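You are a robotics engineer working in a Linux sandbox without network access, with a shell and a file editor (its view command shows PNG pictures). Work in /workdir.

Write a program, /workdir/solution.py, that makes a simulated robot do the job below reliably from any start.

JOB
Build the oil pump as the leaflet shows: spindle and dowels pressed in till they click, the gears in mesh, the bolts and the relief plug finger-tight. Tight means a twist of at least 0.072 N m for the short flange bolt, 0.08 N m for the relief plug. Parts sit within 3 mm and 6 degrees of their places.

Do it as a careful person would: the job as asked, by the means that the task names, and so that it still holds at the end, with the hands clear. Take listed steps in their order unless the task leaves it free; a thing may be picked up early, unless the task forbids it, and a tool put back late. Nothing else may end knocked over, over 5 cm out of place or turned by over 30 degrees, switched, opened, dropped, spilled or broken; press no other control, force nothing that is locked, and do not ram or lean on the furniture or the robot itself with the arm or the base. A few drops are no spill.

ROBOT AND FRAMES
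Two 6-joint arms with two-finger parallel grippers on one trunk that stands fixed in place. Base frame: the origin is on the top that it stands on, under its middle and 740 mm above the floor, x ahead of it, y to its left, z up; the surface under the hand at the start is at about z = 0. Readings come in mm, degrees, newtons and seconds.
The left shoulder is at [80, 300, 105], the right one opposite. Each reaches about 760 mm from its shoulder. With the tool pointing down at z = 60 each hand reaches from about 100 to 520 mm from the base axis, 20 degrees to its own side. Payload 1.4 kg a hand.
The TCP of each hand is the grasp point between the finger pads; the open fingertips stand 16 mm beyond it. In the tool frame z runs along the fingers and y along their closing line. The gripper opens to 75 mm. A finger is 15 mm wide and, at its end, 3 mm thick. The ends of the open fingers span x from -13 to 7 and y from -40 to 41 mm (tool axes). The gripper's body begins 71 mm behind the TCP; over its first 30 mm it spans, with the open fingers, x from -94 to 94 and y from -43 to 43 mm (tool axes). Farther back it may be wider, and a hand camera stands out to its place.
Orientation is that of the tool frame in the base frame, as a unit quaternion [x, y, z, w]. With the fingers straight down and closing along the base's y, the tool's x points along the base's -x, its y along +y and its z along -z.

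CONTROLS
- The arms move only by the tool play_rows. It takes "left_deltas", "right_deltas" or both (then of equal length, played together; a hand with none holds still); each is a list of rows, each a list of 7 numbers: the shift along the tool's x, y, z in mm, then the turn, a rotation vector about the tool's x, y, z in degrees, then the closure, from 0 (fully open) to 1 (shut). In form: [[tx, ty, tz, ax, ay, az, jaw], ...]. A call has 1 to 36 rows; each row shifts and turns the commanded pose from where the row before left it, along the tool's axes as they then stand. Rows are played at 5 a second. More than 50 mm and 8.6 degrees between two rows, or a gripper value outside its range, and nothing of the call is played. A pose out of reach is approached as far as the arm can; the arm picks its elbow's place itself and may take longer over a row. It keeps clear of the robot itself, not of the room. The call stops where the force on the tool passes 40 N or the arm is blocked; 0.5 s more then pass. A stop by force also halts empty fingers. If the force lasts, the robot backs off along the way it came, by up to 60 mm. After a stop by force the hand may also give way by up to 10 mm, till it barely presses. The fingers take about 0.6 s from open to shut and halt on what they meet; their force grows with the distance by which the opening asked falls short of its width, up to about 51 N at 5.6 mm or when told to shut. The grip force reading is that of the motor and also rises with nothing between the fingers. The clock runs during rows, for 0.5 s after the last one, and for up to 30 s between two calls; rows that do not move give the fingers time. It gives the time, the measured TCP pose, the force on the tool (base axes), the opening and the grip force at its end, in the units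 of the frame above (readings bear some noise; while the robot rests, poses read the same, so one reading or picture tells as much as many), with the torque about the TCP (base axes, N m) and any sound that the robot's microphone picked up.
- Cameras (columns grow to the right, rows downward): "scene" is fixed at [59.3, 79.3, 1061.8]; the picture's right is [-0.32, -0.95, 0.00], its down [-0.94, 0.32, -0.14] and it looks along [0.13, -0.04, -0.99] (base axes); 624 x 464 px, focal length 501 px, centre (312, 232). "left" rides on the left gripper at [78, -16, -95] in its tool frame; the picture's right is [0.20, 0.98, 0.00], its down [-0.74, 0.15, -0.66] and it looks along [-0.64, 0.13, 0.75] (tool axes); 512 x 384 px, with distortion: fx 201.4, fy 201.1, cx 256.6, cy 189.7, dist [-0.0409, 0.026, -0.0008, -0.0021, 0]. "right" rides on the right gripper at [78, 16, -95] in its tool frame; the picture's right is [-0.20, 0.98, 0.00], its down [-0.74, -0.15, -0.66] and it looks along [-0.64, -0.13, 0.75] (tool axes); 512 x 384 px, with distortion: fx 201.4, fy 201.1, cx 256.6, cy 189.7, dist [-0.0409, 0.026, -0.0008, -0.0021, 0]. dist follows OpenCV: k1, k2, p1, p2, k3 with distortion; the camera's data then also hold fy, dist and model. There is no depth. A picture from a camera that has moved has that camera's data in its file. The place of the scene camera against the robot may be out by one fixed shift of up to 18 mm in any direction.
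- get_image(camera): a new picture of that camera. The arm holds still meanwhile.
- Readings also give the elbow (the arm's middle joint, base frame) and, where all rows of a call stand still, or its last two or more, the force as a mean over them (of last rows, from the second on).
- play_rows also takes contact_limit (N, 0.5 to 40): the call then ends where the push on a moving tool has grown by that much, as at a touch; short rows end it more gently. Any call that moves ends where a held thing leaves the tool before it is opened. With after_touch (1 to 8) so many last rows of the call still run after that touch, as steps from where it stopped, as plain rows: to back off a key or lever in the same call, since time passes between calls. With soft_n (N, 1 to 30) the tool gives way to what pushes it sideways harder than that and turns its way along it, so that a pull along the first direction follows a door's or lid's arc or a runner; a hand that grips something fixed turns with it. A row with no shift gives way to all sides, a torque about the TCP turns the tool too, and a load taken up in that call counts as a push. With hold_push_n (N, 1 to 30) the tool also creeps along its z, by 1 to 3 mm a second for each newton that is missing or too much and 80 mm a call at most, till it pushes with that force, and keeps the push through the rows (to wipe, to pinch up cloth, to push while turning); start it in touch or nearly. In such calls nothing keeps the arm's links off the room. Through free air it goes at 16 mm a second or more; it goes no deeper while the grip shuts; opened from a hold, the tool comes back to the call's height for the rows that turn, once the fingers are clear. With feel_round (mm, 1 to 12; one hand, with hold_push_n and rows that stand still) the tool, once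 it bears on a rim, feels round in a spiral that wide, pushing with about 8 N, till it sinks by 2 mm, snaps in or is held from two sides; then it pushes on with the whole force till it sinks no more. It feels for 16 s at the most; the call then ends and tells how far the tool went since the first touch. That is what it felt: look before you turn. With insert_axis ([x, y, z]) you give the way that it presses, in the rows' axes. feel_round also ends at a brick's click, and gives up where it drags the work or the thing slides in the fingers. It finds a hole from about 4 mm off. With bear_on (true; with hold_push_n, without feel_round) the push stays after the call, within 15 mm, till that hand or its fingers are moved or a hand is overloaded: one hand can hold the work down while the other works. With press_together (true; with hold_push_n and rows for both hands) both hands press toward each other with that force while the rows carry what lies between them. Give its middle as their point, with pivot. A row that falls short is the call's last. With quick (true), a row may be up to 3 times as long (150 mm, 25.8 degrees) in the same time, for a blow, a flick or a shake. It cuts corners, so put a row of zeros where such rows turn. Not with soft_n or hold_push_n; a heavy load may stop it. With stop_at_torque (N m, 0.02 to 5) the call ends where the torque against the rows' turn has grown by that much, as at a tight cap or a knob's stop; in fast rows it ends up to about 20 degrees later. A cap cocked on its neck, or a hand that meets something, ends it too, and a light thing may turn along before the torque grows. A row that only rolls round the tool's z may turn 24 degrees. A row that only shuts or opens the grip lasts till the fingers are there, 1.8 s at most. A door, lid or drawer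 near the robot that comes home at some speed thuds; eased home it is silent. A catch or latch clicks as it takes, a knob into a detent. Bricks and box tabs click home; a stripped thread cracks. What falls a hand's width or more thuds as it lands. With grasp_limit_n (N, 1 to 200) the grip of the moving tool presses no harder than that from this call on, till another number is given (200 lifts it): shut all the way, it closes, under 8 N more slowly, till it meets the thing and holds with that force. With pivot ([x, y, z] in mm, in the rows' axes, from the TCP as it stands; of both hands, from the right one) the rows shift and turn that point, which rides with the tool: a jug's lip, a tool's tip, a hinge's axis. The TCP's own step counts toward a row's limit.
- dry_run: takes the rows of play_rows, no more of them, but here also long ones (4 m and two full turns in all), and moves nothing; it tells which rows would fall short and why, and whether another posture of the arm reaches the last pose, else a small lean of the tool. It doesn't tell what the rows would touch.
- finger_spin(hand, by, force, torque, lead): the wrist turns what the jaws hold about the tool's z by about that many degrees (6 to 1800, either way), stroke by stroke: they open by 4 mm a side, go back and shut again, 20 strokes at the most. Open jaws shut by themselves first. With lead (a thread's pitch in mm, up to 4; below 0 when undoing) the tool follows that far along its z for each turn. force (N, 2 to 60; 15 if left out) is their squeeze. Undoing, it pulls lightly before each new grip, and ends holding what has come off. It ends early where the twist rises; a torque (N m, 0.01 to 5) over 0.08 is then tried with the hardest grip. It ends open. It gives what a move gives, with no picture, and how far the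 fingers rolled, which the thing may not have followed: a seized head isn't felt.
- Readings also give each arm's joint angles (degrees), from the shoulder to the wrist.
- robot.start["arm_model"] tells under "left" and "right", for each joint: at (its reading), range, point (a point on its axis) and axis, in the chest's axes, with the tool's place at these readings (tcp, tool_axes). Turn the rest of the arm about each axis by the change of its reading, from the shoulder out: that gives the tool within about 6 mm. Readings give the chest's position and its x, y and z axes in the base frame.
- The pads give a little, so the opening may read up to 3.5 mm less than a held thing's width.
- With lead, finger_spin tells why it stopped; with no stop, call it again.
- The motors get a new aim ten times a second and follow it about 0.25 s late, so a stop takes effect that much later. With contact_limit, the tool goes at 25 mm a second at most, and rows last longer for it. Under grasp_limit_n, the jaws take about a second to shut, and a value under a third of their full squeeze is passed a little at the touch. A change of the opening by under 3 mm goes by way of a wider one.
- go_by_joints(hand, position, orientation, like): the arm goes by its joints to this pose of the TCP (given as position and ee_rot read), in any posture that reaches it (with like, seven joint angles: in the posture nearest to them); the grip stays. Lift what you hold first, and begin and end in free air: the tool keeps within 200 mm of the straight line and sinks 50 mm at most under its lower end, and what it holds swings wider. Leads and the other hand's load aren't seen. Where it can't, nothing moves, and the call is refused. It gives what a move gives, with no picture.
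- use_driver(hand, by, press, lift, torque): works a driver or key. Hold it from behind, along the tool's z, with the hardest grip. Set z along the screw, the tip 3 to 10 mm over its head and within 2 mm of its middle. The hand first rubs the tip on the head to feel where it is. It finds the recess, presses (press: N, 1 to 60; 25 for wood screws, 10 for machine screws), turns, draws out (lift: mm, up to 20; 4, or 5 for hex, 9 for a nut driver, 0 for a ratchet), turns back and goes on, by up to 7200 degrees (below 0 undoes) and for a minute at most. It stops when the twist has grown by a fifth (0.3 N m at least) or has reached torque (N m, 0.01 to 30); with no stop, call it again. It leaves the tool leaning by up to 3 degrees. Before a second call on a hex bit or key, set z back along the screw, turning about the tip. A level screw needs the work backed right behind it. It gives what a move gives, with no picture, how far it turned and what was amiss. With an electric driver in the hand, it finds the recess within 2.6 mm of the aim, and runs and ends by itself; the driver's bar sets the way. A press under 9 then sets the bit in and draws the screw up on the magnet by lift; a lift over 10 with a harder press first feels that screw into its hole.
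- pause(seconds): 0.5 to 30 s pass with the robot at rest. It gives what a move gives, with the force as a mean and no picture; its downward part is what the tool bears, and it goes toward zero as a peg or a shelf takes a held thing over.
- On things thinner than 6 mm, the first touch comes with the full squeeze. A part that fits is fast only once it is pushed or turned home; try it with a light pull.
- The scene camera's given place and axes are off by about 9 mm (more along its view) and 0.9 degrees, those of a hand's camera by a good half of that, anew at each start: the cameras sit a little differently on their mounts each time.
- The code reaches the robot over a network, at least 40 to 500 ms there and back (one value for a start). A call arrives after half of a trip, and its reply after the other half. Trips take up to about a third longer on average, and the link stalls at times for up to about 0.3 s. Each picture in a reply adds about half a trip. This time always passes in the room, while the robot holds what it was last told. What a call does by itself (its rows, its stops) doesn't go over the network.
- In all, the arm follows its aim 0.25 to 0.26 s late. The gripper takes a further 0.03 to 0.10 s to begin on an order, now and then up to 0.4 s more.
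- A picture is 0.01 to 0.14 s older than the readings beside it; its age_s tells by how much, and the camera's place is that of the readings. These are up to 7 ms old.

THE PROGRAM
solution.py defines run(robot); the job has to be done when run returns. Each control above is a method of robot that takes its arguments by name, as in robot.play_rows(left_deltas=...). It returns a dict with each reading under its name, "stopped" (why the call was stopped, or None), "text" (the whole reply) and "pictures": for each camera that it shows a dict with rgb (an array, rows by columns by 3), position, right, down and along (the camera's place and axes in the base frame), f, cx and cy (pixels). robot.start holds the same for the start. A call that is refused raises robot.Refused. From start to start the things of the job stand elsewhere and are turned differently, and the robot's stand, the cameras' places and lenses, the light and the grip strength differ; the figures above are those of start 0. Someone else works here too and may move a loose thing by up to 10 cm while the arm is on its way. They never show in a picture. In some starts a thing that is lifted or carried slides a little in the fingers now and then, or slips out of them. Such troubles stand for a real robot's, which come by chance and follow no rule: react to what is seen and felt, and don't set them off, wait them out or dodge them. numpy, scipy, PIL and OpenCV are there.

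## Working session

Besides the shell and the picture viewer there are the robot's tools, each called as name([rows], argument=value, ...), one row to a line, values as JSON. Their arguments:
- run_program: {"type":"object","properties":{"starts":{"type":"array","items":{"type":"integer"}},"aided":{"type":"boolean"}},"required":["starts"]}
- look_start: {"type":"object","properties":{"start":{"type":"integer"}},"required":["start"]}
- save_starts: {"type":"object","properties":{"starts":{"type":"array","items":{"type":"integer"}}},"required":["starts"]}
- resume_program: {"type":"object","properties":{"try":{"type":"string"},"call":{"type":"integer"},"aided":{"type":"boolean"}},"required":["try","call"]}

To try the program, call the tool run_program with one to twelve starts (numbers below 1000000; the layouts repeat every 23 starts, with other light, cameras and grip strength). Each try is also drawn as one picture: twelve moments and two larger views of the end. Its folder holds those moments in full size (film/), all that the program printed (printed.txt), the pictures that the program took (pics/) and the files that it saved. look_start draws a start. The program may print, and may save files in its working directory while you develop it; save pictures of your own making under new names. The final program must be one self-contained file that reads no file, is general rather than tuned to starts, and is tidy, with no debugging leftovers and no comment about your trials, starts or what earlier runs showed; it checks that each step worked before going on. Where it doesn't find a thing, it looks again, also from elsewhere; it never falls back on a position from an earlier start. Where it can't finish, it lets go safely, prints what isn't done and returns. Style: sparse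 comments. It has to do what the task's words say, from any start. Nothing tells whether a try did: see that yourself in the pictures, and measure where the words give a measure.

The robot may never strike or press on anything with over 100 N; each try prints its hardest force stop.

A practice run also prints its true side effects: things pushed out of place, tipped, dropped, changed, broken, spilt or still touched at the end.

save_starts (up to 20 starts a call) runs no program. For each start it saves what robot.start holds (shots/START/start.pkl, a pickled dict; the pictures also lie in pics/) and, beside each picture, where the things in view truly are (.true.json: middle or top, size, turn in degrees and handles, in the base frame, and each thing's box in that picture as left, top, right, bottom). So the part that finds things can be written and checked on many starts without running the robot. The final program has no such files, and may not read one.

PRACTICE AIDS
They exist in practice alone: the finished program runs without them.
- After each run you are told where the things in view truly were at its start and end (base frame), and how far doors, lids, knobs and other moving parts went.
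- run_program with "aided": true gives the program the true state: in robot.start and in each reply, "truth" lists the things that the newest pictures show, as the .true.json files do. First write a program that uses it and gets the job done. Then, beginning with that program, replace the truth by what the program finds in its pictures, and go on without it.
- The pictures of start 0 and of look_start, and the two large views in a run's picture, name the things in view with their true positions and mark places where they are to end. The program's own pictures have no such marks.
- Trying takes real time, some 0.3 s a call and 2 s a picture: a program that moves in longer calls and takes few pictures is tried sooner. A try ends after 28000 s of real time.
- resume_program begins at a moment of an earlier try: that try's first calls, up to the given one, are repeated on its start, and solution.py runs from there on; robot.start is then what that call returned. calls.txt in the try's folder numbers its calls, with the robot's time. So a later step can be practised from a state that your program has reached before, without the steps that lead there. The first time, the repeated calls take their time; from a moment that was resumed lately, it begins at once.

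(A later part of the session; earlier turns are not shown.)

```bash
cd /workdir && cat src/a_kin.py src/b_room.py src/c_view.py
```

```text
import collections
import contextlib
import copy
import functools
import itertools
import math

import cv2
import numpy as np
from scipy import ndimage, optimize
from scipy.spatial.transform import Rotation

DEG = math.pi / 180
UP = np.array([0.0, 0.0, 1.0])
FLIP = np.diag([-1.0, 1.0, -1.0])
HALF_TURN = np.diag([-1.0, -1.0, 1.0, 1.0])
SIDES = ("left", "right")


# ---------------------------------------------------------------- geometry

def rot(vector):
    return cv2.Rodrigues(np.array(vector, float))[0]


def rot_z(angle):
    c, s = math.cos(angle), math.sin(angle)
    return np.array([[c, -s, 0.0], [s, c, 0.0], [0.0, 0.0, 1.0]])


def rot_log(matrix):
    return Rotation.from_matrix(matrix).as_rotvec()


def frame(position=(0, 0, 0), rotation=None):
    out = np.eye(4)
    out[:3, 3] = position
    if rotation is not None:
        out[:3, :3] = rotation
    return out


def inverse(pose):
    return frame(-pose[:3, :3].T @ pose[:3, 3], pose[:3, :3].T)


def apply(pose, points):
    return np.asarray(points, float) @ pose[:3, :3].T + pose[:3, 3]


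def shifted(pose, by):
    return frame(pose[:3, 3] + by, pose[:3, :3])


def twist(six):
    return frame(six[:3], rot(six[3:6]))


def unit(vector):
    return vector / (np.linalg.norm(vector, axis=-1, keepdims=True) + 1e-12)


def length(vector):
    return np.linalg.norm(vector, axis=-1)


def wrap(angle, period=2 * math.pi):
    return (angle + period / 2) % period - period / 2


def heading(pose):
    return math.atan2(pose[1, 0], pose[0, 0])


def hand_down(position, yaw, lean=0.0):
    """Tool pose whose camera looks towards yaw; lean swings the fingers that way."""
    return frame(position, rot_z(yaw) @ rot([0, -lean, 0]) @ FLIP)


# -------------------------------------------------------------- kinematics

BASES = {"left": np.array([60.0, 300.0, 0.0]), "right": np.array([60.0, -300.0, 0.0])}
LINKS = np.array([[0, 0, 105], [20, 0, 0], [0, 0, 264], [-60, 0, 245], [0, 0, 74], [0, 0, 0.0]])
JOINT_AXES = np.array([[0, 0, 1], [0, 1, 0], [0, 1, 0], [0, 1, 0], [-1, 0, 0], [0, 0, -1.0]])
WRIST_TO_TCP = np.array([44.0, 0.0, 166.3])
TIP = np.array([-2.0, 0.0, 16.0])
JOINT_LOW = np.array([-148, -88, 27, -88, -88, -118]) * DEG
JOINT_HIGH = np.array([148, 118, 175, 88, 88, 118]) * DEG


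def joints_from_reading(side, angles):
    sign = 1 if side == "left" else -1
    a = np.array(angles, float)
    return np.array([-sign * a[0], a[1], a[3], a[4], sign * (a[5] - 90), sign * a[6]]) * DEG


def link_frames(side, joints):
    """Frames of the six links and of the tool, for one posture or a stack of them."""
    joints = np.asarray(joints, float)
    pose = np.broadcast_to(frame(BASES[side]), joints.shape[:-1] + (4, 4))
    frames = []
    for k, axis in enumerate(JOINT_AXES):
        main = int(np.argmax(abs(axis)))
        i, j = (main + 1) % 3, (main + 2) % 3
        angle = joints[..., k] * axis[main]
        step = np.broadcast_to(frame(LINKS[k]), pose.shape).copy()
        step[..., i, i] = step[..., j, j] = np.cos(angle)
        step[..., j, i] = np.sin(angle)
        step[..., i, j] = -np.sin(angle)
        pose = pose @ step
        frames.append(pose)
    return np.stack(frames + [pose @ frame(WRIST_TO_TCP)], axis=-3)


def forward(side, joints):
    return link_frames(side, joints)[..., 6, :, :]


def solve_joints(side, pose):
    """The elbow-up posture for a tool pose, or None beyond the arm's length."""
    wrist = apply(pose, -WRIST_TO_TCP) - BASES[side]
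    yaw = math.atan2(wrist[1], wrist[0])
    r = rot_z(-yaw) @ pose[:3, :3] @ FLIP
    pitch = math.atan2(r[0, 2], r[2, 2])
    roll = -math.asin(max(-1.0, min(1.0, r[1, 2])))
    spin = math.atan2(r[1, 0], r[1, 1])
    out = math.hypot(wrist[0], wrist[1]) + 74 * math.sin(pitch) - 20
    up = wrist[2] + 74 * math.cos(pitch) - 105
    upper, fore = 264.0, math.hypot(60, 245)
    cosine = (out * out + up * up - upper * upper - fore * fore) / (2 * upper * fore)
    if abs(cosine) >= 1:
        return None
    bend = math.acos(cosine)
    shoulder = math.atan2(out, up) - math.atan2(fore * math.sin(bend), upper + fore * cosine)
    elbow = bend + math.atan2(60, 245)
    return np.array([yaw, shoulder, elbow, math.pi + pitch - shoulder - elbow, roll, spin])


def joint_margin(joints):
    return float(min(((joints - JOINT_LOW) / [1, 1, 2, 1, 1, 1]).min(), (JOINT_HIGH - joints).min()))


# ---------------------------------------------------- obstacles and routes

def arm_spheres(side, opening, load=()):
    """Rows of link number, centre in that link's frame and radius."""
    half, off = opening / 2, (-16 if side == "left" else 16)
    rows = [(0, 0, 0, -75, 39), (0, 18, 0, -20, 46)]
    rows += [(1, 0, 0, z, 33) for z in (20, 60, 105, 155, 205)] + [(1, 0, 0, 264, 52), (2, -55, 0, 55, 48)]
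    rows += [(2, -60, 0, z, 34) for z in (110, 155, 200)] + [(3, 0, 0, 0, 42), (3, -62, 0, 68, 38)]
    rows += [(6, -44, 0, -166, 36), (6, -44, 0, -125, 36), (6, -44, 0, -95, 40)]
    rows += [(6, 86, off, -103, 19), (6, 55, off, -108, 12), (6, 25, off / 2, -112, 12)]
    for s in (-1, 1):
        rows += [(6, -62, s * 30, -82, 25), (6, -20, s * 30, -80, 22), (6, -55, s * (half + 32), -66, 20),
                 (6, -28, s * (half + 20), -52, 20), (6, -4, s * (half + 13), -54, 14)]
        for z, back, radius in ((14, -9, 2), (6, -15, 2.5), (-4, -22, 3.5), (-16, -32, 5), (-32, -46, 9)):
            rows += [(6, x, s * (half + radius - 0.5), z, radius) for x in np.linspace(back + radius, 6.5 - radius, 3)]
    return np.array(rows + [(6, *sphere) for sphere in load], float)


def sphere_centres(side, joints, spheres):
    frames = link_frames(side, joints)[..., spheres[:, 0].astype(int), :, :]
    return np.einsum("...ij,...j->...i", frames[..., :3, :3], spheres[:, 1:4]) + frames[..., :3, 3]


def outside(a, b):
    """The distance from the overlap of two shapes at right angles, given those from each."""
    return np.hypot(np.maximum(a, 0), np.maximum(b, 0)) + np.minimum(np.maximum(a, b), 0)


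def slab_distance(points, slabs):
    """Each slab is the inverse of its middle's pose and its half sizes with the corners' radius."""
    poses, sizes = (np.array(column) for column in zip(*slabs))
    local = np.tensordot(points, poses[:, :3, :3], (-1, -1)) + poses[:, :3, 3]
    x, y, z = np.moveaxis(abs(local) - sizes[:, :3], -1, 0)
    return outside(outside(x + sizes[:, 3], y + sizes[:, 3]) - sizes[:, 3], z).min(-1)


def sphere_gap(a, radii_a, b, radii_b):
    return (length(a[..., :, None, :] - b[..., None, :, :]) - radii_a[:, None] - radii_b).min((-1, -2))


def leaflet_distance(points, pose):
    """The pose is the middle of the leaflet's foot line, with y pointing behind it."""
    x, y, z = np.moveaxis(apply(inverse(pose), points), -1, 0)
    return outside(abs(x) - 215, np.maximum(0.42 * z - 0.907 * y - 4, z - 270))


class Room:
    """What one arm has to keep clear of."""

    def __init__(self, model, spheres, other, slabs, leaflet=None, walls=(), floor=0.0):
        self.model, self.spheres, self.other, self.slabs = model, spheres, other, slabs
        self.leaflet, self.walls, self.floor = leaflet, walls, floor

    def clearance(self, joints):
        points, radii = self.model.centres(joints, self.spheres), self.spheres[:, 4]
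        trunk, hand, moving = self.spheres[:, 0] <= 1, self.spheres[:, 0] == 6, self.spheres[:, 0] >= 1
        outer = points[..., moving, :]
        gaps = [outer[..., 2] - np.where(radii[moving] < 4, self.floor, max(self.floor, 0)), slab_distance(outer, self.slabs)]
        gaps += [offset - outer[..., :2] @ normal for normal, offset in self.walls]
        if self.leaflet is not None:
            gaps.append(leaflet_distance(outer, self.leaflet))
        own = sphere_gap(points[..., hand, :], radii[hand], points[..., trunk, :], radii[trunk])
        return np.min([(np.min(gaps, 0) - radii[moving]).min(-1), 0.3 * own + 3, 0.6 * sphere_gap(points, radii, *self.other)], 0)

    def passable(self, a, b, margin):
        steps = np.linspace(a, b, 3 + int(abs(b - a).max() / (2.5 * DEG)))
        gaps = self.clearance(steps)
        away = np.minimum(gaps[0] + abs(steps - a).max(1) * 20, gaps[-1] + abs(steps - b).max(1) * 20)
        return bool((gaps >= np.minimum(margin, away - 2)).all())

    def route(self, start, goal, margin, random):
        """Postures from start to goal with clear straight joint moves between them, or None."""
        if self.passable(start, goal, margin):
            return [start, goal]
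        spread = np.array([14, 16, 22, 22, 12, 35]) * DEG
        vias = start + (goal - start) * random.random((500, 1))
        vias += random.normal(size=(500, 6)) * spread * random.uniform(0.3, 1.5, (500, 1))
        vias = np.clip(vias, JOINT_LOW + 5 * DEG, JOINT_HIGH - 4 * DEG)
        vias = vias[(self.clearance(vias) > margin) & (vias[:, 2] > 30 * DEG)]
        vias = vias[np.argsort(length((vias - start) / spread) + length((vias - goal) / spread))][:120]
        first, last = [], []
        for via in vias:
            ends = self.passable(start, via, margin), self.passable(via, goal, margin)
            if all(ends):
                return [start, via, goal]
            first += [via] * ends[0]
            last += [via] * ends[1]
        for a, b in itertools.product(first[:12], last[:12]):
            if self.passable(a, b, margin):
                return [start, a, b, goal]
        return None


# ---------------------------------------------------------------- pictures

DARK, SOLID, BRASS, BRIGHT, ANY = range(5)  # what lies on the inner side of an edge


def nominal_mount(side):
    position = np.array([78, -16, -94.6] if side == "left" else [78, 16, -95.5])
    along = unit(np.r_[unit(-position[:2]) * 0.6569, 0.7540])
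    right = unit(np.cross(UP, -along))
    return frame(position, np.column_stack([right, np.cross(along, right), along]))


class View:
    """One picture with its lens, its read pose and the channels that tell parts from the mat."""

    def __init__(self, camera, picture, opening=0.0):
        self.camera, self.opening = camera, opening
        self.focal = np.array([picture["f"], picture.get("fy", picture["f"])])
        self.centre = np.array([picture["cx"], picture["cy"]]) - 0.5
        self.dist = np.array(picture.get("dist", np.zeros(5)), float)
        axes = np.column_stack([picture["right"], picture["down"], picture["along"]])
        self.pose = self.read_pose = frame(picture["position"], Rotation.from_matrix(axes).as_matrix())
        self.joints, self.arms, self.load = None, {}, None
        if camera in SIDES:
            self.joints = solve_joints(camera, self.read_pose @ inverse(nominal_mount(camera)))
        light = cv2.GaussianBlur((np.asarray(picture["rgb"], np.float32) / 100) ** 2.2, (0, 0), 0.6)
        rgb = 100 * light ** (1 / 2.2)
        self.size = rgb.shape[1::-1]
        self.free, self.plain = np.ones((2, *rgb.shape[:2]), np.uint8)
        logs = np.log(rgb + 12)
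        red, blue, grey = logs[..., 0] - logs[..., 1], logs[..., 2] - logs[..., 1], rgb.mean(2)
        r, b, g = red[::4, ::4], blue[::4, ::4], grey[::4, ::4]
        plain = (abs(b) < 0.3) & (g > 30)
        neutral = np.median(red[345:, 200:310]) if camera in SIDES else np.percentile(r[plain], 88)
        mat = plain & (r < neutral - 0.2)
        mat_red, mat_blue, self.mat_grey = neutral - 0.32, 0.0, 110.0
        if mat.sum() > 100:
            mat_red, mat_blue, self.mat_grey = (float(np.median(c[mat])) for c in (r, b, g))
        self.colour = np.dstack([light.mean(2), 1.5 * (light[..., 0] - light[..., 1]), 0.8 * (light[..., 2] - light[..., 1])])
        self.cues = np.dstack([np.log((self.mat_grey + 12) / (grey + 12)),
                               (red - mat_red) / (neutral - mat_red), mat_blue - blue]).astype(np.float32)

    def pixels(self, points):
        """Pixels of points given in the camera's frame."""
        depth = np.maximum(points[..., 2], 1.0)
        x, y = np.clip(points[..., 0] / depth, -3, 3), np.clip(points[..., 1] / depth, -3, 3)
        k1, k2, p1, p2, k3 = self.dist
        r2 = x * x + y * y
        gain = 1 + r2 * (k1 + r2 * (k2 + r2 * k3))
        bent = [x * gain + 2 * p1 * x * y + p2 * (r2 + 2 * x * x), y * gain + p1 * (r2 + 2 * y * y) + 2 * p2 * x * y]
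        return np.stack(bent, -1) * self.focal + self.centre

    def project(self, points):
        return self.pixels(apply(inverse(self.pose), points))

    def rays(self, pixels):
        """Directions in the camera's frame."""
        goal = np.asarray(pixels, float)
        ray = np.concatenate([(goal - self.centre) / self.focal, np.ones(goal.shape[:-1] + (1,))], -1)
        for _ in range(5):
            ray[..., :2] += (goal - self.pixels(ray)) / self.focal
        return unit(ray)

    def on_plane(self, pixels, height):
        rays, eye = self.rays(pixels) @ self.pose[:3, :3].T, self.pose[:3, 3]
        return eye + rays * (height - eye[2]) / np.minimum(rays[..., 2:], -1e-3)

    def sees(self, pixels, border=3):
        inside = ((pixels > border) & (pixels < np.subtract(self.size, border + 1))).all(-1)
        at = np.where(inside[..., None], np.rint(pixels), 0).astype(int)
        return inside & (self.free[at[..., 1], at[..., 0]] > 0)


def sample(image, pixels):
    return cv2.remap(image, np.asarray(pixels, np.float32), None, cv2.INTER_LINEAR, borderMode=cv2.BORDER_REPLICATE)


def edge_contrast(inner, outer, kinds):
    """How well the cues on both sides of edges agree with the kinds of those edges; 1 is clear."""
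    step = inner - outer
    table = np.array([[5, 0, 0], [0, 3, 0], [0, 0, 3], [-5, 0, 0], [0, 0, 0.0]])
    return np.where(kinds == ANY, length(step * [4, 2.5, 3]), (step * table[kinds]).sum(-1))


def find_edges(view, pixels, normals, kinds, reach):
    """Offsets along the normals to the best matching edges, and how far each can be trusted."""
    steps = np.arange(-reach - 2, reach + 2.01, 0.5)
    line = pixels[:, None] + steps[None, :, None] * normals[:, None]
    colour, cues = sample(view.colour, line), sample(view.cues, line)
    slope = length(colour[:, 5:-1] + colour[:, 4:-2] - colour[:, 2:-4] - colour[:, 1:-5])
    gain = 45 * (colour[:, 4:-4, 0] + 0.03) ** -0.55
    agree = np.clip(edge_contrast(cues[:, 1:-7], cues[:, 7:-1], kinds[:, None]), 0, 1)
    before, here, after = slope[:, :-2], slope[:, 1:-1], slope[:, 2:]
    steps = steps[4:-4]
    score = np.sqrt(gain * here) * agree * (here >= before) * (here > after) * np.exp(-0.6 * (steps / reach) ** 2)
    at = np.arange(len(pixels)), score.argmax(1)
    bend = np.minimum(before[at] - 2 * here[at] + after[at], -1e-3)
    offset = steps[at[1]] + np.clip(0.25 * (before[at] - after[at]) / bend, -0.3, 0.3)
    trust = np.clip(gain[at] * here[at] / 25, 0, 1) * np.clip(2 * agree[at] - 0.6, 0, 1) * (score[at] > 0)
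    return offset, trust


class Edges:
    """Points on the edges of a thing, with their outward normals and kinds."""

    def __init__(self, points, normals, kinds, tangents=None):
        self.points, self.normals = np.asarray(points, float), np.asarray(normals, float)
        self.kinds = np.broadcast_to(kinds, len(self.points))
        self.tangents = np.cross(UP, self.normals) if tangents is None else np.asarray(tangents, float)

    def __add__(self, other):
        return Edges(np.vstack([self.points, other.points]), np.vstack([self.normals, other.normals]),
                     np.r_[self.kinds, other.kinds], np.vstack([self.tangents, other.tangents]))

    def __getitem__(self, keep):
        return Edges(self.points[keep], self.normals[keep], self.kinds[keep], self.tangents[keep])

    def moved(self, pose):
        return Edges(apply(pose, self.points), self.normals @ pose[:3, :3].T, self.kinds, self.tangents @ pose[:3, :3].T)

    def in_picture(self, view, pose):
        """Pixels and outward picture normals; the pose leads into the camera's frame."""
        nudges = 0.2 * np.stack([0 * self.points, self.tangents, self.normals])
        pixels, ahead, out = view.pixels(apply(pose, self.points + nudges))
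        across = unit((ahead - pixels)[:, ::-1] * [1, -1])
        return pixels, across * np.where(((out - pixels) * across).sum(1) < 0, -1, 1)[:, None]


def ring(x, y, z, radius, kind, spacing=1.6):
    angles = np.linspace(0, 2 * math.pi, max(12, int(2 * math.pi * radius / spacing)), endpoint=False)
    normals = np.column_stack([np.cos(angles), np.sin(angles), 0 * angles])
    return Edges([x, y, z] + radius * normals, normals, kind)


def rounded_rim(half_x, half_y, z, corner, kind, spacing=3.0):
    points, normals = [], []
    for k in range(4):
        turn = rot_z(k * math.pi / 2)
        a, b = (half_x, half_y) if k % 2 == 0 else (half_y, half_x)
        for y in np.linspace(corner - b, b - corner, int(2 * (b - corner) / spacing)):
            points.append(turn @ [a, y, z])
            normals.append(turn[:, 0])
        for angle in np.array([22.5, 45, 67.5]) * DEG:
            normals.append(turn @ [math.cos(angle), math.sin(angle), 0])
            points.append(turn @ [a - corner, b - corner, z] + corner * normals[-1])
    return Edges(points, normals, kind)


def fit_edges(looks, spread, reaches=(5, 3, 2, 1.5), start=None):
    """Moves a thing so that its edges meet those in the pictures.

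    Each look is a view, the thing's expected pose in that camera's frame and its edges.
    Gives the move, its information matrix and the share of the edges that was found."""
    move = np.zeros(6) if start is None else np.array(start, float)
    prior = np.linalg.inv(spread) if np.ndim(spread) == 2 else np.diag(1 / np.square(spread))
    information, found = np.zeros((6, 6)), 0.0
    for reach in reaches:
        slopes, offsets, trusts = [], [], []
        for view, pose, edges in looks:
            pose = pose @ twist(move)
            pixels, normals = edges.in_picture(view, pose)
            seen = view.sees(pixels)
            if not seen.any():
                continue
            offset, trust = find_edges(view, pixels[seen], normals[seen], edges.kinds[seen], reach)
            points = edges.points[seen]
            nudged = view.pixels(apply(pose, points + 0.1 * np.eye(3)[:, None]))
            slope = ((nudged - pixels[seen]) * normals[seen]).sum(-1).T / 0.1
            slopes.append(np.hstack([slope, np.cross(points, slope)]))
            offsets.append(offset)
            trusts.append(trust)
        if sum(map(len, offsets)) < 10:
            return move, np.zeros((6, 6)), 0.0
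        slope, offset, trust = np.vstack(slopes), np.concatenate(offsets), np.concatenate(trusts)
        step = np.zeros(6)
        for scale in (reach, 0.6 * reach, 0.35 * reach, 0.3 * reach):
            weight = trust / (1 + ((offset - slope @ step) / scale) ** 2) ** 1.5
            information = slope.T @ (slope * weight[:, None])
            step = np.linalg.solve(information + prior, slope.T @ (weight * offset) - prior @ move)
        total = twist(move) @ twist(step)
        move = np.r_[total[:3, 3], rot_log(total[:3, :3])]
        found = float(np.mean((trust > 0.2) & (abs(offset - slope @ step) < 0.7)))
    return move, information, found


def best_shift(view, pixels, normals, kinds, span, stride=1.5):
    """The shift of projected edges in the picture at which they fit best, and its score."""
    steps = np.arange(-span, span + 0.1, stride)
    shifts = np.stack(np.meshgrid(steps, steps), -1).reshape(-1, 1, 2)
    pick = slice(None, None, 1 + len(pixels) // 160)
    at, out = pixels[pick] + shifts, 1.5 * normals[pick]
    agree = np.clip(edge_contrast(sample(view.cues, at - out), sample(view.cues, at + out), kinds[pick]), -0.5, 1)
    score = np.where(view.sees(at), agree, 0.2).mean(1)
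    best = np.argmax(score - 0.05 * (length(shifts[:, 0]) / span) ** 2)
    return shifts[best, 0], float(score[best])


def move_for_shift(view, pose, points, shift, spread):
    """The most likely move of a thing that shifts its picture by so many pixels."""
    points = points[::1 + len(points) // 20]
    base = view.pixels(apply(pose, points))
    slope = np.column_stack([(view.pixels(apply(pose @ twist(e), points)) - base).ravel() for e in 1e-3 * np.eye(6)]) / 1e-3
    prior = np.linalg.inv(spread) if np.ndim(spread) == 2 else np.diag(1 / np.square(spread))
    weight = 1 / (len(points) * (0.5 + 0.08 * length(shift)) ** 2)
    return np.linalg.solve(weight * slope.T @ slope + prior, weight * slope.T @ np.tile(shift, len(points)))


def ground_grid(low, high, cell):
    x, y = np.meshgrid(np.arange(low[0], high[0], cell), np.arange(low[1], high[1], cell), indexing="ij")
    return np.stack([x, y, 0 * x], -1)


def search(view, edges, low, high, cell=2.0, yaws=np.arange(0, 360, 4) * DEG):
    """The pose on the bench, between two corners, at which edges fit a picture best, and its score."""
    edges = edges[::1 + len(edges.points) // 110]
    rim = int(length(edges.points[:, :2]).max() / cell) + 1
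    grid = ground_grid(np.subtract(low, rim * cell), np.add(high, rim * cell), cell)
    rows, columns = np.subtract(grid.shape[:2], 2 * rim)

    @functools.cache
    def level(height):
        pixels = view.project(grid + height * UP).astype(np.float32)
        return pixels, np.gradient(pixels, axis=(0, 1)), view.sees(pixels)

    @functools.cache
    def agreement(height, kind, eighth):
        pixels, (per_x, per_y), seen = level(height)
        out = 1.25 * (math.cos(eighth * math.pi / 4) * per_x + math.sin(eighth * math.pi / 4) * per_y)
        contrast = edge_contrast(sample(view.cues, pixels - out), sample(view.cues, pixels + out), kind)
        return np.where(seen, np.clip(contrast, -0.5, 1), 0.15).astype(np.float32)

    best = (None, -1.0)
    for yaw in yaws:
        turned = edges.moved(frame(rotation=rot_z(yaw)))
        eighths = np.rint(np.arctan2(turned.normals[:, 1], turned.normals[:, 0]) * 4 / math.pi) % 8
        cells = np.rint(turned.points[:, :2] / cell).astype(int) + rim
        total = np.zeros((rows, columns), np.float32)
        for (i, j), height, kind, eighth in zip(cells, 3 * np.rint(turned.points[:, 2] / 3), edges.kinds, eighths):
            total += agreement(height, kind, eighth)[i:i + rows, j:j + columns]
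        i, j = np.unravel_index(total.argmax(), total.shape)
        if total[i, j] / len(cells) > best[1]:
            best = frame(grid[i + rim, j + rim], rot_z(yaw)), total[i, j] / len(cells)
    return best
```

```bash
cd /workdir && cat src/d_shapes.py src/e_calib.py
```

```text
# ----------------------------------------------------------------- fingers

# Outlines of the left hand's fingers as its camera sees them, y counted from the pad's face.
FINGER_OUTLINES = np.array([
    [[5.8, -25.2, -61.2], [5.9, -25.15, -53.7], [5.7, -7.55, -11.7], [5.65, -2.6, 15.9],
     [4.0, 0.0, 17.35], [-12.2, 0.1, 10.0], [-46.4, -1.9, -31.1]],
    [[4.1, 25.0, -64.2], [5.4, 23.45, -48.6], [5.9, 7.55, -11.7], [5.85, 2.65, 15.45],
     [4.5, 0.35, 16.05], [-7.5, 0.05, 14.55], [-52.6, 2.3, -37.0]]])


def finger_corners(side, opening):
    corners = FINGER_OUTLINES + np.array([-0.5, 0.5])[:, None, None] * [0, opening, 0]
    return corners * [1, 1 if side == "left" else -1, 1]


def finger_edges(side, opening, kind=ANY):
    points, normals, tangents = [], [], []
    eye = nominal_mount(side)[:3, 3]
    for corners, inner_from in zip(finger_corners(side, opening), (45, 9)):
        counts = (5, 16, 12, 3) + ((7, 14) if opening >= inner_from else ())
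        for a, b, count in zip(corners, corners[1:], counts):
            points += [a + (b - a) * (k + 0.75) / (count + 0.5) for k in range(count)]
            tangents += [unit(b - a)] * count
            normals += [unit(np.cross(a - eye, b - a)) * np.sign(corners[0, 1])] * count
    return Edges(points, normals, kind, tangents)


def paint(mask, pixels, value, grow=0):
    hull = cv2.convexHull(np.rint(np.clip(pixels, -2000, 2000) * 8).astype(np.int32))
    cv2.fillConvexPoly(mask, hull, value, shift=3)
    if grow:
        cv2.polylines(mask, [hull], True, value, 2 * grow, shift=3)


def box_corners(low, high):
    return np.array(list(itertools.product(*zip(low, high))), float)


def hide_gripper(view, mount, grow=3):
    half = max(view.opening / 2 + 27, 45)
    hulls = [box_corners((-95, -half, -64), (6, half, -54)), box_corners((-95, -85, -150), (-20, 85, -60))]
    for corners in finger_corners(view.camera, view.opening):
        pad = np.array([[6, corners[4, 1], -12], [6, corners[4, 1], -60]])
        hulls += [np.vstack([corners[2:], pad]), np.vstack([corners[:3], corners[6:], pad])]
    for hull in hulls:
        paint(view.free, view.pixels(apply(inverse(mount), hull)), 0, grow)


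def carried(pose):
    """Matrix that turns a small move in a pose's own frame into one in its parent's frame."""
    out = np.zeros((6, 6))
    out[:3, :3] = out[3:, 3:] = pose[:3, :3]
    out[:3, 3:] = np.cross(pose[:3, 3], pose[:3, :3].T).T
    return out


def camera_spread(camera_pose, shift, turn):
    """The doubt about a camera's pose, as a covariance of moves in the frame it is given in."""
    gain = carried(camera_pose) * np.r_[[shift] * 3, [turn] * 3]
    return gain @ gain.T


def find_mount(views):
    """The true place of a hand camera on its gripper, from the fingers' outlines."""
    side = views[0].camera
    pose, spread = inverse(nominal_mount(side)), camera_spread(nominal_mount(side), 5.0, 0.4 * DEG)
    looks, fits = [(view, pose, finger_edges(side, view.opening)) for view in views], []
    for view in views:
        view.free = np.ones_like(view.free)
    for view, depth in itertools.product(views[:3], (-7, 0, 7)):
        edges = finger_edges(side, view.opening, DARK)
        back = np.r_[depth * pose[2, :3], 0, 0, 0]
        shift, _ = best_shift(view, *edges.in_picture(view, pose @ twist(back)), edges.kinds, 21)
        start = back + move_for_shift(view, pose @ twist(back), edges.points, shift, spread)
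        fits.append(fit_edges(looks[:4], spread, (5, 3, 2), start))
    move, _, _ = fit_edges(looks, spread, (2, 1.5, 1.5), max(fits, key=lambda fit: fit[2])[0])
    return inverse(pose @ twist(move))


# -------------------------------------------------------- self-calibration

LINK_MASSES = np.array([0, 1.4, 1.0, 0.45, 0.4, 0.75])
LINK_CENTRES = np.array([[0, 0, 0], [0, 0, 130], [-55, 0, 120], [-55, 0, 55], [0, 0, 0], [0, 0, 70.0]])

# Usual value and spread of each error of an arm: joint zeros, sag, play and two harmonics
# (degrees), then the shift and turn of the base and of the camera.
ERROR_MEAN, ERROR_SPREAD = np.array([
    [[0, 0, 0, -0.5, 0, 0], [0.8, 0.8, 1.0, 2.5, 2.0, 2.0]],
    [[0, 0.04, 0.05, 0.28, 0.25, 0], [0, 0.03, 0.06, 0.15, 0.3, 0]],
    [[0, 0, 0, 0.2, 0.15, 0], [0, 0, 0, 0.07, 0.12, 0]],
    [[0, 0, 0, 0, 0, 0], [0.3, 0.2, 0.2, 0.25, 0.25, 0.12]],
    [[0, 0, 0, 0, 0, 0], [0.3, 0.2, 0.2, 0.25, 0.3, 0.1]],
    [[0, 0, 0, 0, -0.7 * DEG, 0], [12, 8, 6, 0.5 * DEG, 0.5 * DEG, 0]],
    [[0, 0, 0, 0, 0, 0], [0.3, 0.3, 0.4, 0.12 * DEG, 0.1 * DEG, 0.15 * DEG]],
]).transpose(1, 0, 2).reshape(2, -1)


def joint_screws(frames):
    """For each joint, the move in the base frame that one radian of it gives."""
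    axes = np.einsum("kij,kj->ki", frames[:6, :3, :3], JOINT_AXES)
    return np.hstack([np.cross(frames[:6, :3, 3], axes), axes]).T


def joint_error_terms(side, joints):
    frames = link_frames(side, joints)
    centres = np.einsum("kij,kj->ki", frames[:6, :3, :3], LINK_CENTRES) + frames[:6, :3, 3]
    weights = -9.81e-3 * LINK_MASSES[:, None] * UP
    loads = np.cumsum(np.hstack([weights, np.cross(centres, weights)])[::-1], 0)[::-1]
    torque = (loads * joint_screws(frames).T).sum(1)
    terms = np.ones(6), torque, np.tanh(torque / 0.1), np.sin(joints), np.cos(joints)
    return np.hstack([np.diag(term) for term in terms]) * DEG


class ArmModel:
    """Where an arm truly is, given what its motors read."""

    def __init__(self, side):
        self.side, self.errors, self.mount = side, ERROR_MEAN.copy(), nominal_mount(side)

    def base(self):
        return frame(BASES[self.side]) @ twist(self.errors[30:36]) @ frame(-BASES[self.side])

    def true_joints(self, joints, terms=None):
        return joints + (joint_error_terms(self.side, joints) if terms is None else terms) @ self.errors[:30]

    def tool(self, posture):
        return self.base() @ forward(self.side, posture)

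    def centres(self, posture, spheres):
        return apply(self.base(), sphere_centres(self.side, posture, spheres))

    def camera(self, joints, terms=None):
        """The camera's pose, and how each error moves it."""
        terms = joint_error_terms(self.side, joints) if terms is None else terms
        frames = self.base() @ link_frames(self.side, self.true_joints(joints, terms))
        pose = frames[6] @ self.mount @ twist(self.errors[36:])
        return pose, np.hstack([joint_screws(frames) @ terms, carried(frame(BASES[self.side])), carried(pose)])

    def posture(self, pose, give=0.0, margin=0.0):
        """True joints for a tool pose, or None; to reach it, the tool may lean outwards by give degrees."""
        pose = inverse(self.base()) @ pose
        tip = apply(pose, TIP)
        axis = unit(np.cross(tip - BASES[self.side], UP))
        for tilt in (0, 0.5, 1, 1.5, 2, 2.5, 3, 4, 6, 9, 12, 16, 20, 25, 30):
            if tilt <= give:
                posture = solve_joints(self.side, frame(tip, rot(tilt * DEG * axis)) @ frame(-tip) @ pose)
                if posture is not None and joint_margin(posture - self.errors[:6] * DEG) > margin * DEG:
                    return posture
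        return None

    def readings(self, posture):
        joints = posture - self.errors[:6] * DEG
        for _ in range(2):
            joints = joints + posture - self.true_joints(joints)
        return joints


class Sighting:
    """A thing's pose as a hand camera saw it; the spot is shared until the thing is moved."""

    def __init__(self, view, spot, pose, information):
        self.side, self.joints, self.spot, self.pose = view.camera, view.joints, spot, pose
        self.terms = joint_error_terms(view.camera, view.joints)
        wobble = camera_spread(inverse(pose), 0.3, 0.08 * DEG)
        self.information = np.linalg.solve(np.eye(6) + information @ wobble, information)


class Spot:
    def __init__(self, pose):
        self.pose = pose


def adjust(models, sightings, rounds):
    """Finds the arms' errors and the things' places on the bench that explain all sightings."""
    spots = list({id(s.spot): s.spot for s in sightings}.values())
    n, planar = len(ERROR_MEAN), [0, 1, 5]
    first = {id(spot): 2 * n + 3 * k for k, spot in enumerate(spots)}
    misfits = []
    for tolerance in rounds:
        matrix = np.diag(np.r_[np.ones(2 * n), np.tile([1e-4, 1e-4, 1.0], len(spots))])
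        pull = np.zeros(len(matrix))
        pull[:2 * n] = np.concatenate([(ERROR_MEAN - models[side].errors) / (ERROR_SPREAD + 1e-12) for side in SIDES])
        misfits = []
        for s in sightings:
            camera, gains = models[s.side].camera(s.joints, s.terms)
            off = inverse(camera @ s.pose) @ s.spot.pose
            miss = np.r_[off[:3, 3], rot_log(off[:3, :3])]
            slide = carried(frame(rotation=s.spot.pose[:3, :3].T))[:, planar]
            slope = np.hstack([carried(inverse(s.spot.pose)) @ gains * ERROR_SPREAD, -slide])
            misfits.append(float(miss @ s.information @ miss))
            weighted = slope.T @ s.information / (1 + misfits[-1] / tolerance ** 2)
            at = np.r_[np.arange(n) + n * SIDES.index(s.side), np.arange(3) + first[id(s.spot)]]
            matrix[np.ix_(at, at)] += weighted @ slope
            pull[at] += weighted @ miss
        step = np.linalg.solve(matrix, pull)
        for k, side in enumerate(SIDES):
            models[side].errors = models[side].errors + step[k * n:(k + 1) * n] * ERROR_SPREAD
        for spot, (x, y, turn) in zip(spots, step[2 * n:].reshape(-1, 3)):
            spot.pose = frame(spot.pose[:3, 3] + [x, y, 0], rot_z(turn) @ spot.pose[:3, :3])
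    return np.array(misfits)
```

```bash
cd /workdir && cat src/f_arm.py src/g_parts.py
```

```text
# -------------------------------------------------------------------- arms

class Trouble(Exception):
    """Something didn't go as meant."""


class Barred(Trouble):
    """An arm can't get to a pose."""


Load = collections.namedtuple("Load", "kind hold")  # hold: the part's pose in the tool's frame

DITHER = np.outer([0.6, -0.5, 0.4, -0.3, 0.2, -0.1, 0, 0], [1, 1, -1, 1, 1, 1]) * DEG
STIFFNESS = np.array([80, 83, 59, 11, 11, 11]) * 1e3


def between(a, b, step, turn=8.0):
    """Poses on the straight way from a to b, without a."""
    shift, swing = b[:3, 3] - a[:3, 3], rot_log(b[:3, :3] @ a[:3, :3].T)
    count = max(1, math.ceil(length(shift) / step), math.ceil(length(swing) / (turn * DEG)))
    return [frame(a[:3, 3] + s * shift, rot(s * swing) @ a[:3, :3]) for s in np.arange(1, count + 1) / count]


class Arm:
    """Moves one arm. Poses are true ones; commands are poses as the motors read them."""

    def __init__(self, rig, side):
        self.rig, self.side, self.model = rig, side, ArmModel(side)
        self.command, self.opening, self.load, self.barred = self.read_pose(), 75.0, None, []

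    def is_barred(self, pose):
        return any(length((pose - other)[:3, 3]) < 10 and np.linalg.norm((pose - other)[:3, :3]) < 0.22 for other in self.barred)

    def reading(self, name):
        return np.asarray(self.rig.readings[f"{self.side}_{name}"], float)

    def width(self):
        return float(self.reading("gripper_width"))

    def read_pose(self):
        return frame(self.reading("position"), Rotation.from_quat(self.reading("ee_rot")).as_matrix())

    def joints(self, command=None):
        joints = solve_joints(self.side, self.read_pose() if command is None else command)
        return joints_from_reading(self.side, self.reading("joint angles")) if joints is None else joints

    def posture(self, command=None):
        return self.model.true_joints(self.joints(command))

    def pose(self, command=None):
        return self.model.tool(self.posture(command))

    def aim(self, pose, force=0.0):
        """The command for a pose; with a force, the one that presses down so hard there."""
        posture = self.model.posture(shifted(pose, -force * UP), 30)
        if posture is None:
            raise Trouble(f"a pose is out of the {self.side} arm's reach")
        frames, push = link_frames(self.side, posture), -force / 2 * UP
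        bend = joint_screws(frames).T @ np.r_[push, np.cross(apply(frames[6], TIP), push)] / STIFFNESS
        return forward(self.side, np.clip(self.model.readings(posture) + bend, JOINT_LOW - DEG, JOINT_HIGH + DEG))

    def row(self, start, end):
        step = inverse(start) @ end
        return [*map(float, np.r_[step[:3, 3], rot_log(step[:3, :3]) / DEG]), 1 - self.opening / 75]

    def play(self, rows, **options):
        """Each row is a command, or an opening for the fingers. Tells whether no torque stop came."""
        deltas = []
        for row in rows:
            if np.ndim(row) == 0:
                row, self.opening = self.command, float(row)
            for command in between(self.command, row, 48, 25 if options.get("quick") else 8.5):
                deltas.append(self.row(self.command, command))
                self.command = command
        for k in range(0, len(deltas), 36):
            reply = self.rig.call("play_rows", **{f"{self.side}_deltas": deltas[k:k + 36]}, **options)
            stopped, short = reply["stopped"] or "", "out of reach" in reply["text"]
            lost = self.load is not None and ("left the tool" in stopped or self.width() < 3)
            if stopped or short or (lost and k + 36 < len(deltas)):
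                self.command = self.read_pose()
            if lost:
                self.rig.bench.lose(self.load.kind, self.pose()[:3, 3])
                self.load = None
                raise Trouble("it slipped from the fingers")
            if stopped and "torque grew" not in stopped:
                raise Trouble(stopped)
            if stopped or short:
                return not stopped
        return True

    def way_to(self, pose, step):
        return [self.aim(stop) for stop in between(self.pose(self.command), pose, step)]

    def line(self, pose, step=14.0, still=1):
        commands = self.way_to(pose, step)
        self.play(commands + commands[-1:] * still)

    def way_through(self, postures):
        stops, commands = [self.joints(self.command)] + [self.model.readings(posture) for posture in postures], []
        for a, b in zip(stops, stops[1:]):
            for count in itertools.count(1):
                poses = forward(self.side, np.linspace(a, b, count + 1))
                cosines = (np.einsum("kij,kij->k", poses[1:, :3, :3], poses[:-1, :3, :3]) - 1) / 2
                if length(np.diff(poses[:, :3, 3], axis=0)).max() < 42 and cosines.min() > math.cos(8.4 * DEG):
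                    break
            commands += list(poses[1:])
        return commands + commands[-1:] * 2

    def clear_of_itself(self, commands):
        stops = [self.command] + commands[::-1 - len(commands) // 36][::-1]
        reply = self.rig.call("dry_run", **{f"{self.side}_deltas": [self.row(a, b) for a, b in zip(stops, stops[1:])]})
        return "would meet" not in reply["text"]

    def anchor(self, share):
        """Takes a share of the arm's miss for a standing error, which later moves then make up for."""
        joints = self.joints(self.command)
        self.command = forward(self.side, joints + share * (self.joints() - joints))

    def settle(self, pose, tolerance=1.2):
        """Goes to a pose and shakes off the joints' friction there."""
        for slack in (0, 0.2, 0.4, 0.7, 4):
            commands = self.way_to(pose, 14)
            self.play(commands + list(forward(self.side, self.joints(commands[-1]) + DITHER)))
            miss = length((apply(self.pose(), TIP) - apply(pose, TIP)) * [1, 1, 0.6])
            if miss < tolerance + slack:
                return
            self.anchor(1 if miss > 4 else 0.4)
        raise Trouble(f"the {self.side} hand doesn't get to its place")

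    def let_go(self, opening):
        self.play([self.read_pose()] * 2)
        self.load = None
        self.play([opening])


# ------------------------------------------------------------------ things

MAT, STEEL, BLACK, GOLD, BLUE, COPPER, FLANK, MIRROR = range(8)


def circle(radius):
    angles = np.arange(0, 360, 20) * DEG
    return radius * np.column_stack([np.cos(angles), np.sin(angles)])


def hexagon(flats):
    angles = np.arange(30, 360, 60) * DEG
    return flats / math.sqrt(3) * np.column_stack([np.cos(angles), np.sin(angles)])


def gear_outline():
    half = np.array([[11.0, -2.0, 0], [15.3, -2.5, 0], [19.2, -0.7, 0]])
    tooth = np.vstack([half, half[::-1] * [1, -1, 1]])
    return np.vstack([tooth @ rot_z(k * TOOTH).T for k in range(9)])[:, :2]


def oblong(half_x, half_y):
    return box_corners((-half_x, -half_y), (half_x, half_y))


def leaflet_edges():
    edges = Edges([(x, 0, 0) for x in range(-200, 201, 16)], [(0, -1, 0)] * 26, SOLID)
    for s, z in itertools.product((-1, 1), np.repeat([12, 39, 66, 99], 3)):
        edges += Edges([(s * 210, 0.463 * z, z)], [(s, 0, 0)], BRIGHT, [(0, 0.42, 0.907)])
    return edges


def holes(places, z, radius):
    return functools.reduce(Edges.__add__, [ring(x, y, z, radius, DARK) for x, y in places])


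class Kind:
    """A sort of thing: slices from its foot up, each with two heights, an outline and materials."""

    def __init__(self, name, slices, count=1, period=None, tilts=(0,), edges=None):
        self.name, self.slices, self.count, self.period, self.tilts, self.edges = name, slices, count, period, tilts, edges
        self.height = slices[-1][1]
        self.materials = {material for piece in slices for material in piece[3:]}
        self.hulls = [np.vstack([np.column_stack([outline, np.full(len(outline), z)]) for z in (low, high)])
                      for low, high, outline, *_ in slices]
        self.corners = np.vstack(self.hulls)
        self.box = box_corners(self.corners.min(0), self.corners.max(0))
        self.radius = length(self.corners - self.height / 2 * UP).max()

    def middle(self, pose):
        return apply(pose, self.height / 2 * UP)

    def resting(self, place, yaw=0.0, tilt=0.0):
        """The pose with the middle over a place and the lowest point level with it."""
        pose = frame(rotation=rot_z(yaw) @ rot([0, tilt, 0])) @ frame(-self.height / 2 * UP)
        return shifted(pose, place - apply(pose, self.corners)[:, 2].min() * UP)

    def slabs(self, pose):
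        slabs = []
        for hull in self.hulls:
            middle, half = hull.mean(0), np.ptp(hull, axis=0) / 2
            radius = length((hull - middle)[:, :2]).max()
            sizes = (*half, 5) if len(hull) == 8 else (radius, radius, half[2], radius)
            slabs.append((inverse(pose @ frame(middle)), sizes))
        return slabs

    def draw(self, labels, pixels, eye_height):
        ends = np.cumsum([2 * len(outline) for _, _, outline, _, _ in self.slices])[:-1]
        pieces = zip(self.slices, np.split(np.rint(np.clip(pixels, -3000, 3000) * 8).astype(np.int32), ends))
        for (low, high, _, side, face), rims in sorted(pieces, key=lambda piece: -abs(piece[0][0] + piece[0][1] - 2 * eye_height)):
            under, over = np.split(rims, 2)
            if side == FLANK:
                for share in np.linspace(0, 1, 9):
                    cv2.fillPoly(labels, [(under + share * (over - under)).astype(np.int32)], side, shift=3)
            else:
                cv2.fillConvexPoly(labels, cv2.convexHull(rims), side, shift=3)
            if not low < eye_height < high:
                cv2.fillPoly(labels, [over if eye_height > high else under], face, shift=3)

    def silhouette(self, view, pose):
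        """Those rims of the slices that bound the part's picture; the pose leads into the camera's frame."""
        points, normals = [], []
        for rim in (half for hull in self.hulls for half in np.split(hull, 2)):
            for a, b in zip(rim, np.roll(rim, -1, 0)):
                count = math.ceil(length(b - a) / 1.3)
                points += [a + (b - a) * (k + 0.5) / count for k in range(count)]
                normals += [unit(np.cross(b - a, UP))] * count
        rims, drawn = Edges(points, normals, ANY), np.zeros(np.multiply(view.size[::-1], 4), np.uint8)
        self.draw(drawn, 4 * view.pixels(apply(pose, self.corners)), inverse(pose)[2, 3])
        pixels, outwards = rims.in_picture(view, pose)
        return rims[sample(drawn, 4 * (pixels + np.array([0.45, 1.2, 2.2])[:, None, None] * outwards)).max(0) == 0]


TOOTH, FLAT = 40 * DEG, 60 * DEG
BOLT_HOLES, DOWEL_HOLES = [(-39, -20), (39, 20), (-39, 20), (39, -20)], [(-44.5, 0), (44.5, 0)]
IDLER_AXIS, DRIVE_AXIS, TOWER_AXIS = (-16, 0), (16, 0), (78, 0)

DOWEL = Kind("dowel", [(0, 1.2, circle(3.8), GOLD, GOLD), (1.2, 21.8, circle(5), GOLD, GOLD),
                       (21.8, 23, circle(3.8), GOLD, GOLD)], 2, tilts=(0, 90))
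SPINDLE = Kind("spindle", [(0, 1.2, circle(4.6), MIRROR, MIRROR), (1.2, 38.3, circle(6), MIRROR, STEEL),
                           (38.3, 40, circle(4.4), STEEL, STEEL)], tilts=(0, 90))
IDLER = Kind("idler gear", [(0, 19.9, gear_outline(), FLANK, STEEL), (19.9, 20, circle(6.2), FLANK, FLANK)],
             period=TOOTH, tilts=(0, 90))
DRIVE = Kind("drive gear", [(0, 10.3, circle(6), FLANK, STEEL), (10.3, 30.3, gear_outline(), FLANK, STEEL),
                            (30.3, 55.8, circle(6), MIRROR, STEEL), (55.8, 56.5, circle(5), STEEL, STEEL)],
             period=TOOTH, tilts=(0, 52, 90, 116))
BOLT = Kind("bolt", [(0, 25, circle(4), BLACK, BLACK), (25, 27, circle(8.5), BLACK, BLACK),
                     (27, 36, hexagon(13), BLACK, BLACK)], 4, FLAT, (0, 80, 180))
PLUNGER = Kind("plunger", [(0, 17.3, circle(8), GOLD, GOLD), (17.3, 18, circle(7), GOLD, GOLD)], tilts=(0, 90))
PLUG = Kind("relief plug", [(0, 15, circle(6), BLUE, BLUE), (15, 23, circle(8), MIRROR, STEEL),
                            (23, 24.5, circle(12), COPPER, COPPER), (24.5, 36.5, hexagon(19), STEEL, STEEL)],
            period=FLAT, tilts=(0, 76, 180))
SMALL = DOWEL, SPINDLE, IDLER, DRIVE, BOLT, PLUNGER, PLUG

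POCKETS = ring(*IDLER_AXIS, 34, 19.65, ANY, 2.5) + ring(*DRIVE_AXIS, 34, 19.65, ANY, 2.5)
TOWER_BORE = holes([TOWER_AXIS], 49.2, 8.5)
BODY = Kind("pump body", [(0, 34, oblong(54, 29)), (0, 30, oblong(12, 14) + (66, 0)), (0, 49.5, circle(15) + TOWER_AXIS)],
            edges=rounded_rim(54, 29, 34, 9, SOLID) + holes(BOLT_HOLES, 34, 4.15) + holes(DOWEL_HOLES, 34, 5.15)
            + POCKETS[POCKETS.points[:, 0] * np.repeat([-1, 1], len(POCKETS.points) // 2) > 2] + TOWER_BORE)
COVER = Kind("cover", [(0, 15, oblong(54, 29))], period=2 * math.pi,
             edges=rounded_rim(54, 29, 9.4, 9.4, SOLID) + holes(BOLT_HOLES, 14.4, 4.55) + holes(DOWEL_HOLES, 9.6, 5.2)
             + ring(*IDLER_AXIS, 14.5, 6.2, BRASS) + holes([DRIVE_AXIS], 15.4, 9.9))
BOLT_RACK = Kind("bolt holder", [(0, 22, oblong(72, 42))],
                 edges=rounded_rim(72, 42, 22, 5.5, BRIGHT) + holes([(48, 0)], 22, 8.45)
                 + holes([(-46, 23), (0, 23), (-46, -23), (0, -23)], 22, 4.35))
PARTS_RACK = Kind("parts holder", [(0, 14, oblong(70, 46))],
                  edges=rounded_rim(70, 46, 14, 5.5, BRIGHT) + holes([(46, -25)], 14, 8.4)
                  + holes([(-46, 23), (46, 23)], 14, 6.35) + holes([(-46, -25), (0, -25)], 14, 5.35))
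LARGE = BODY, COVER, BOLT_RACK, PARTS_RACK

POLE = Kind("pole", [(0, 50, circle(51)), (50, 115, circle(47)), (115, 250, circle(29)), (250, 700, circle(29))],
            edges=ring(0, 0, 0, 48.5, SOLID, 3))
PLATE = Kind("base plate", [(0, 3, oblong(38, 102))], edges=rounded_rim(36, 100, 2, 6, SOLID))


def evidence(cues):
    """For each material, from -1 to 1, how much more a pixel looks like it than like the mat."""
    dark, solid, yellow = np.moveaxis(cues, -1, 0)
    mat = ((solid < 0.25) & (dark < 0.55) & (abs(yellow) < 0.08)).astype(np.float32)
    dark = dark - cv2.GaussianBlur(mat * dark, (0, 0), 7) / (cv2.GaussianBlur(mat, (0, 0), 7) + 0.02)
    tinted = 4 * np.maximum(abs(yellow) - 0.08, 0)
    black = (dark + 0.5 * np.minimum(solid, 1)) / 0.9 - tinted
    steel = np.minimum(solid / 0.95, 1) - 1.5 * np.maximum(dark - 0.3, 0) - np.maximum(solid - 1.15, 0) - tinted
    amounts = [0 * dark + 0.5, steel, black, yellow / 0.46, -yellow / 0.34, solid / 1.6 - tinted / 2, black, steel]
    return 2 * np.clip(amounts, 0, 1) - 1


class Patch:
    """The piece of a picture round a place, enlarged, to compare drawn parts with."""

    def __init__(self, view, place, radius, cell=0.3):
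        self.view = view
        pixels = view.project(place + radius * np.vstack([np.eye(3), -np.eye(3), box_corners([-0.6] * 3, [0.6] * 3)]))
        self.low = np.clip(pixels.min(0), 0, np.subtract(view.size, 4)).astype(int)
        high = np.clip(pixels.max(0), self.low + 4, view.size).astype(int)
        cut = np.s_[self.low[1]:high[1], self.low[0]:high[0]]
        self.zoom = int(np.clip(round(length(place - view.pose[:3, 3]) / view.focal[0] / cell), 2, 4))
        gains = evidence(view.cues[cut])
        telling = (view.plain[cut] > 0) | (gains[STEEL:FLANK].max(0) < -0.2) | (gains[[GOLD, BLUE]].max(0) > -0.2)
        self.free = cv2.resize(telling.astype(np.uint8), None, fx=self.zoom, fy=self.zoom, interpolation=cv2.INTER_NEAREST)
        self.gains = [cv2.resize(cv2.GaussianBlur(gain * telling, (0, 0), 0.6), None, fx=self.zoom, fy=self.zoom) for gain in gains]

    def compare(self, kind, pose):
        """The evidence for a part in this pose and the most that there could be, in pixels."""
        pixels = (self.view.project(apply(pose, kind.corners)) - self.low + 0.5) * self.zoom - 0.5
        low, high = (np.clip(bound, 0, self.free.shape[::-1]).astype(int) for bound in (pixels.min(0), pixels.max(0) + 2))
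        if (high <= low).any():
            return np.zeros(2)
        cut = np.s_[low[1]:high[1], low[0]:high[0]]
        labels = np.zeros((high - low)[::-1], np.uint8)
        kind.draw(labels, pixels - low, (self.view.pose[:3, 3] - pose[:3, 3]) @ pose[:3, 2])
        labels *= self.free[cut]
        total = np.zeros(2)
        for material in kind.materials:
            inside = labels == material
            weight = {FLANK: 0.3, MIRROR: 1 - abs(pose[2, 2])}.get(material, 1.0)
            total += weight * np.array([self.gains[material][cut][inside].sum(), np.count_nonzero(inside)])
        return total / self.zoom ** 2


def fit_part(kind, patches, posed, starts, steps, doubt=None, effort=150):
    """Tunes the numbers that posed turns into a pose; gives them, the evidence and its most."""
    def totals(numbers):
        return sum((patch.compare(kind, posed(numbers)) for patch in patches), np.zeros(2))

    def cost(numbers):
        return (doubt(numbers) if doubt else 0) - totals(numbers)[0]

    numbers = min(np.array(starts, float), key=cost)
    for size in (1.0, -0.3):
        simplex = numbers + size * np.vstack([np.zeros(len(steps)), np.diag(steps)])
        options = dict(initial_simplex=simplex, maxfev=effort // 2, xatol=0.02, fatol=0.2)
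        numbers = optimize.minimize(cost, numbers, method="Nelder-Mead", options=options).x
    return numbers, *totals(numbers)


def resting_pose(kind, tilt, numbers):
    return kind.resting(np.array([numbers[0], numbers[1], 0]), numbers[2] / 12, tilt)
```

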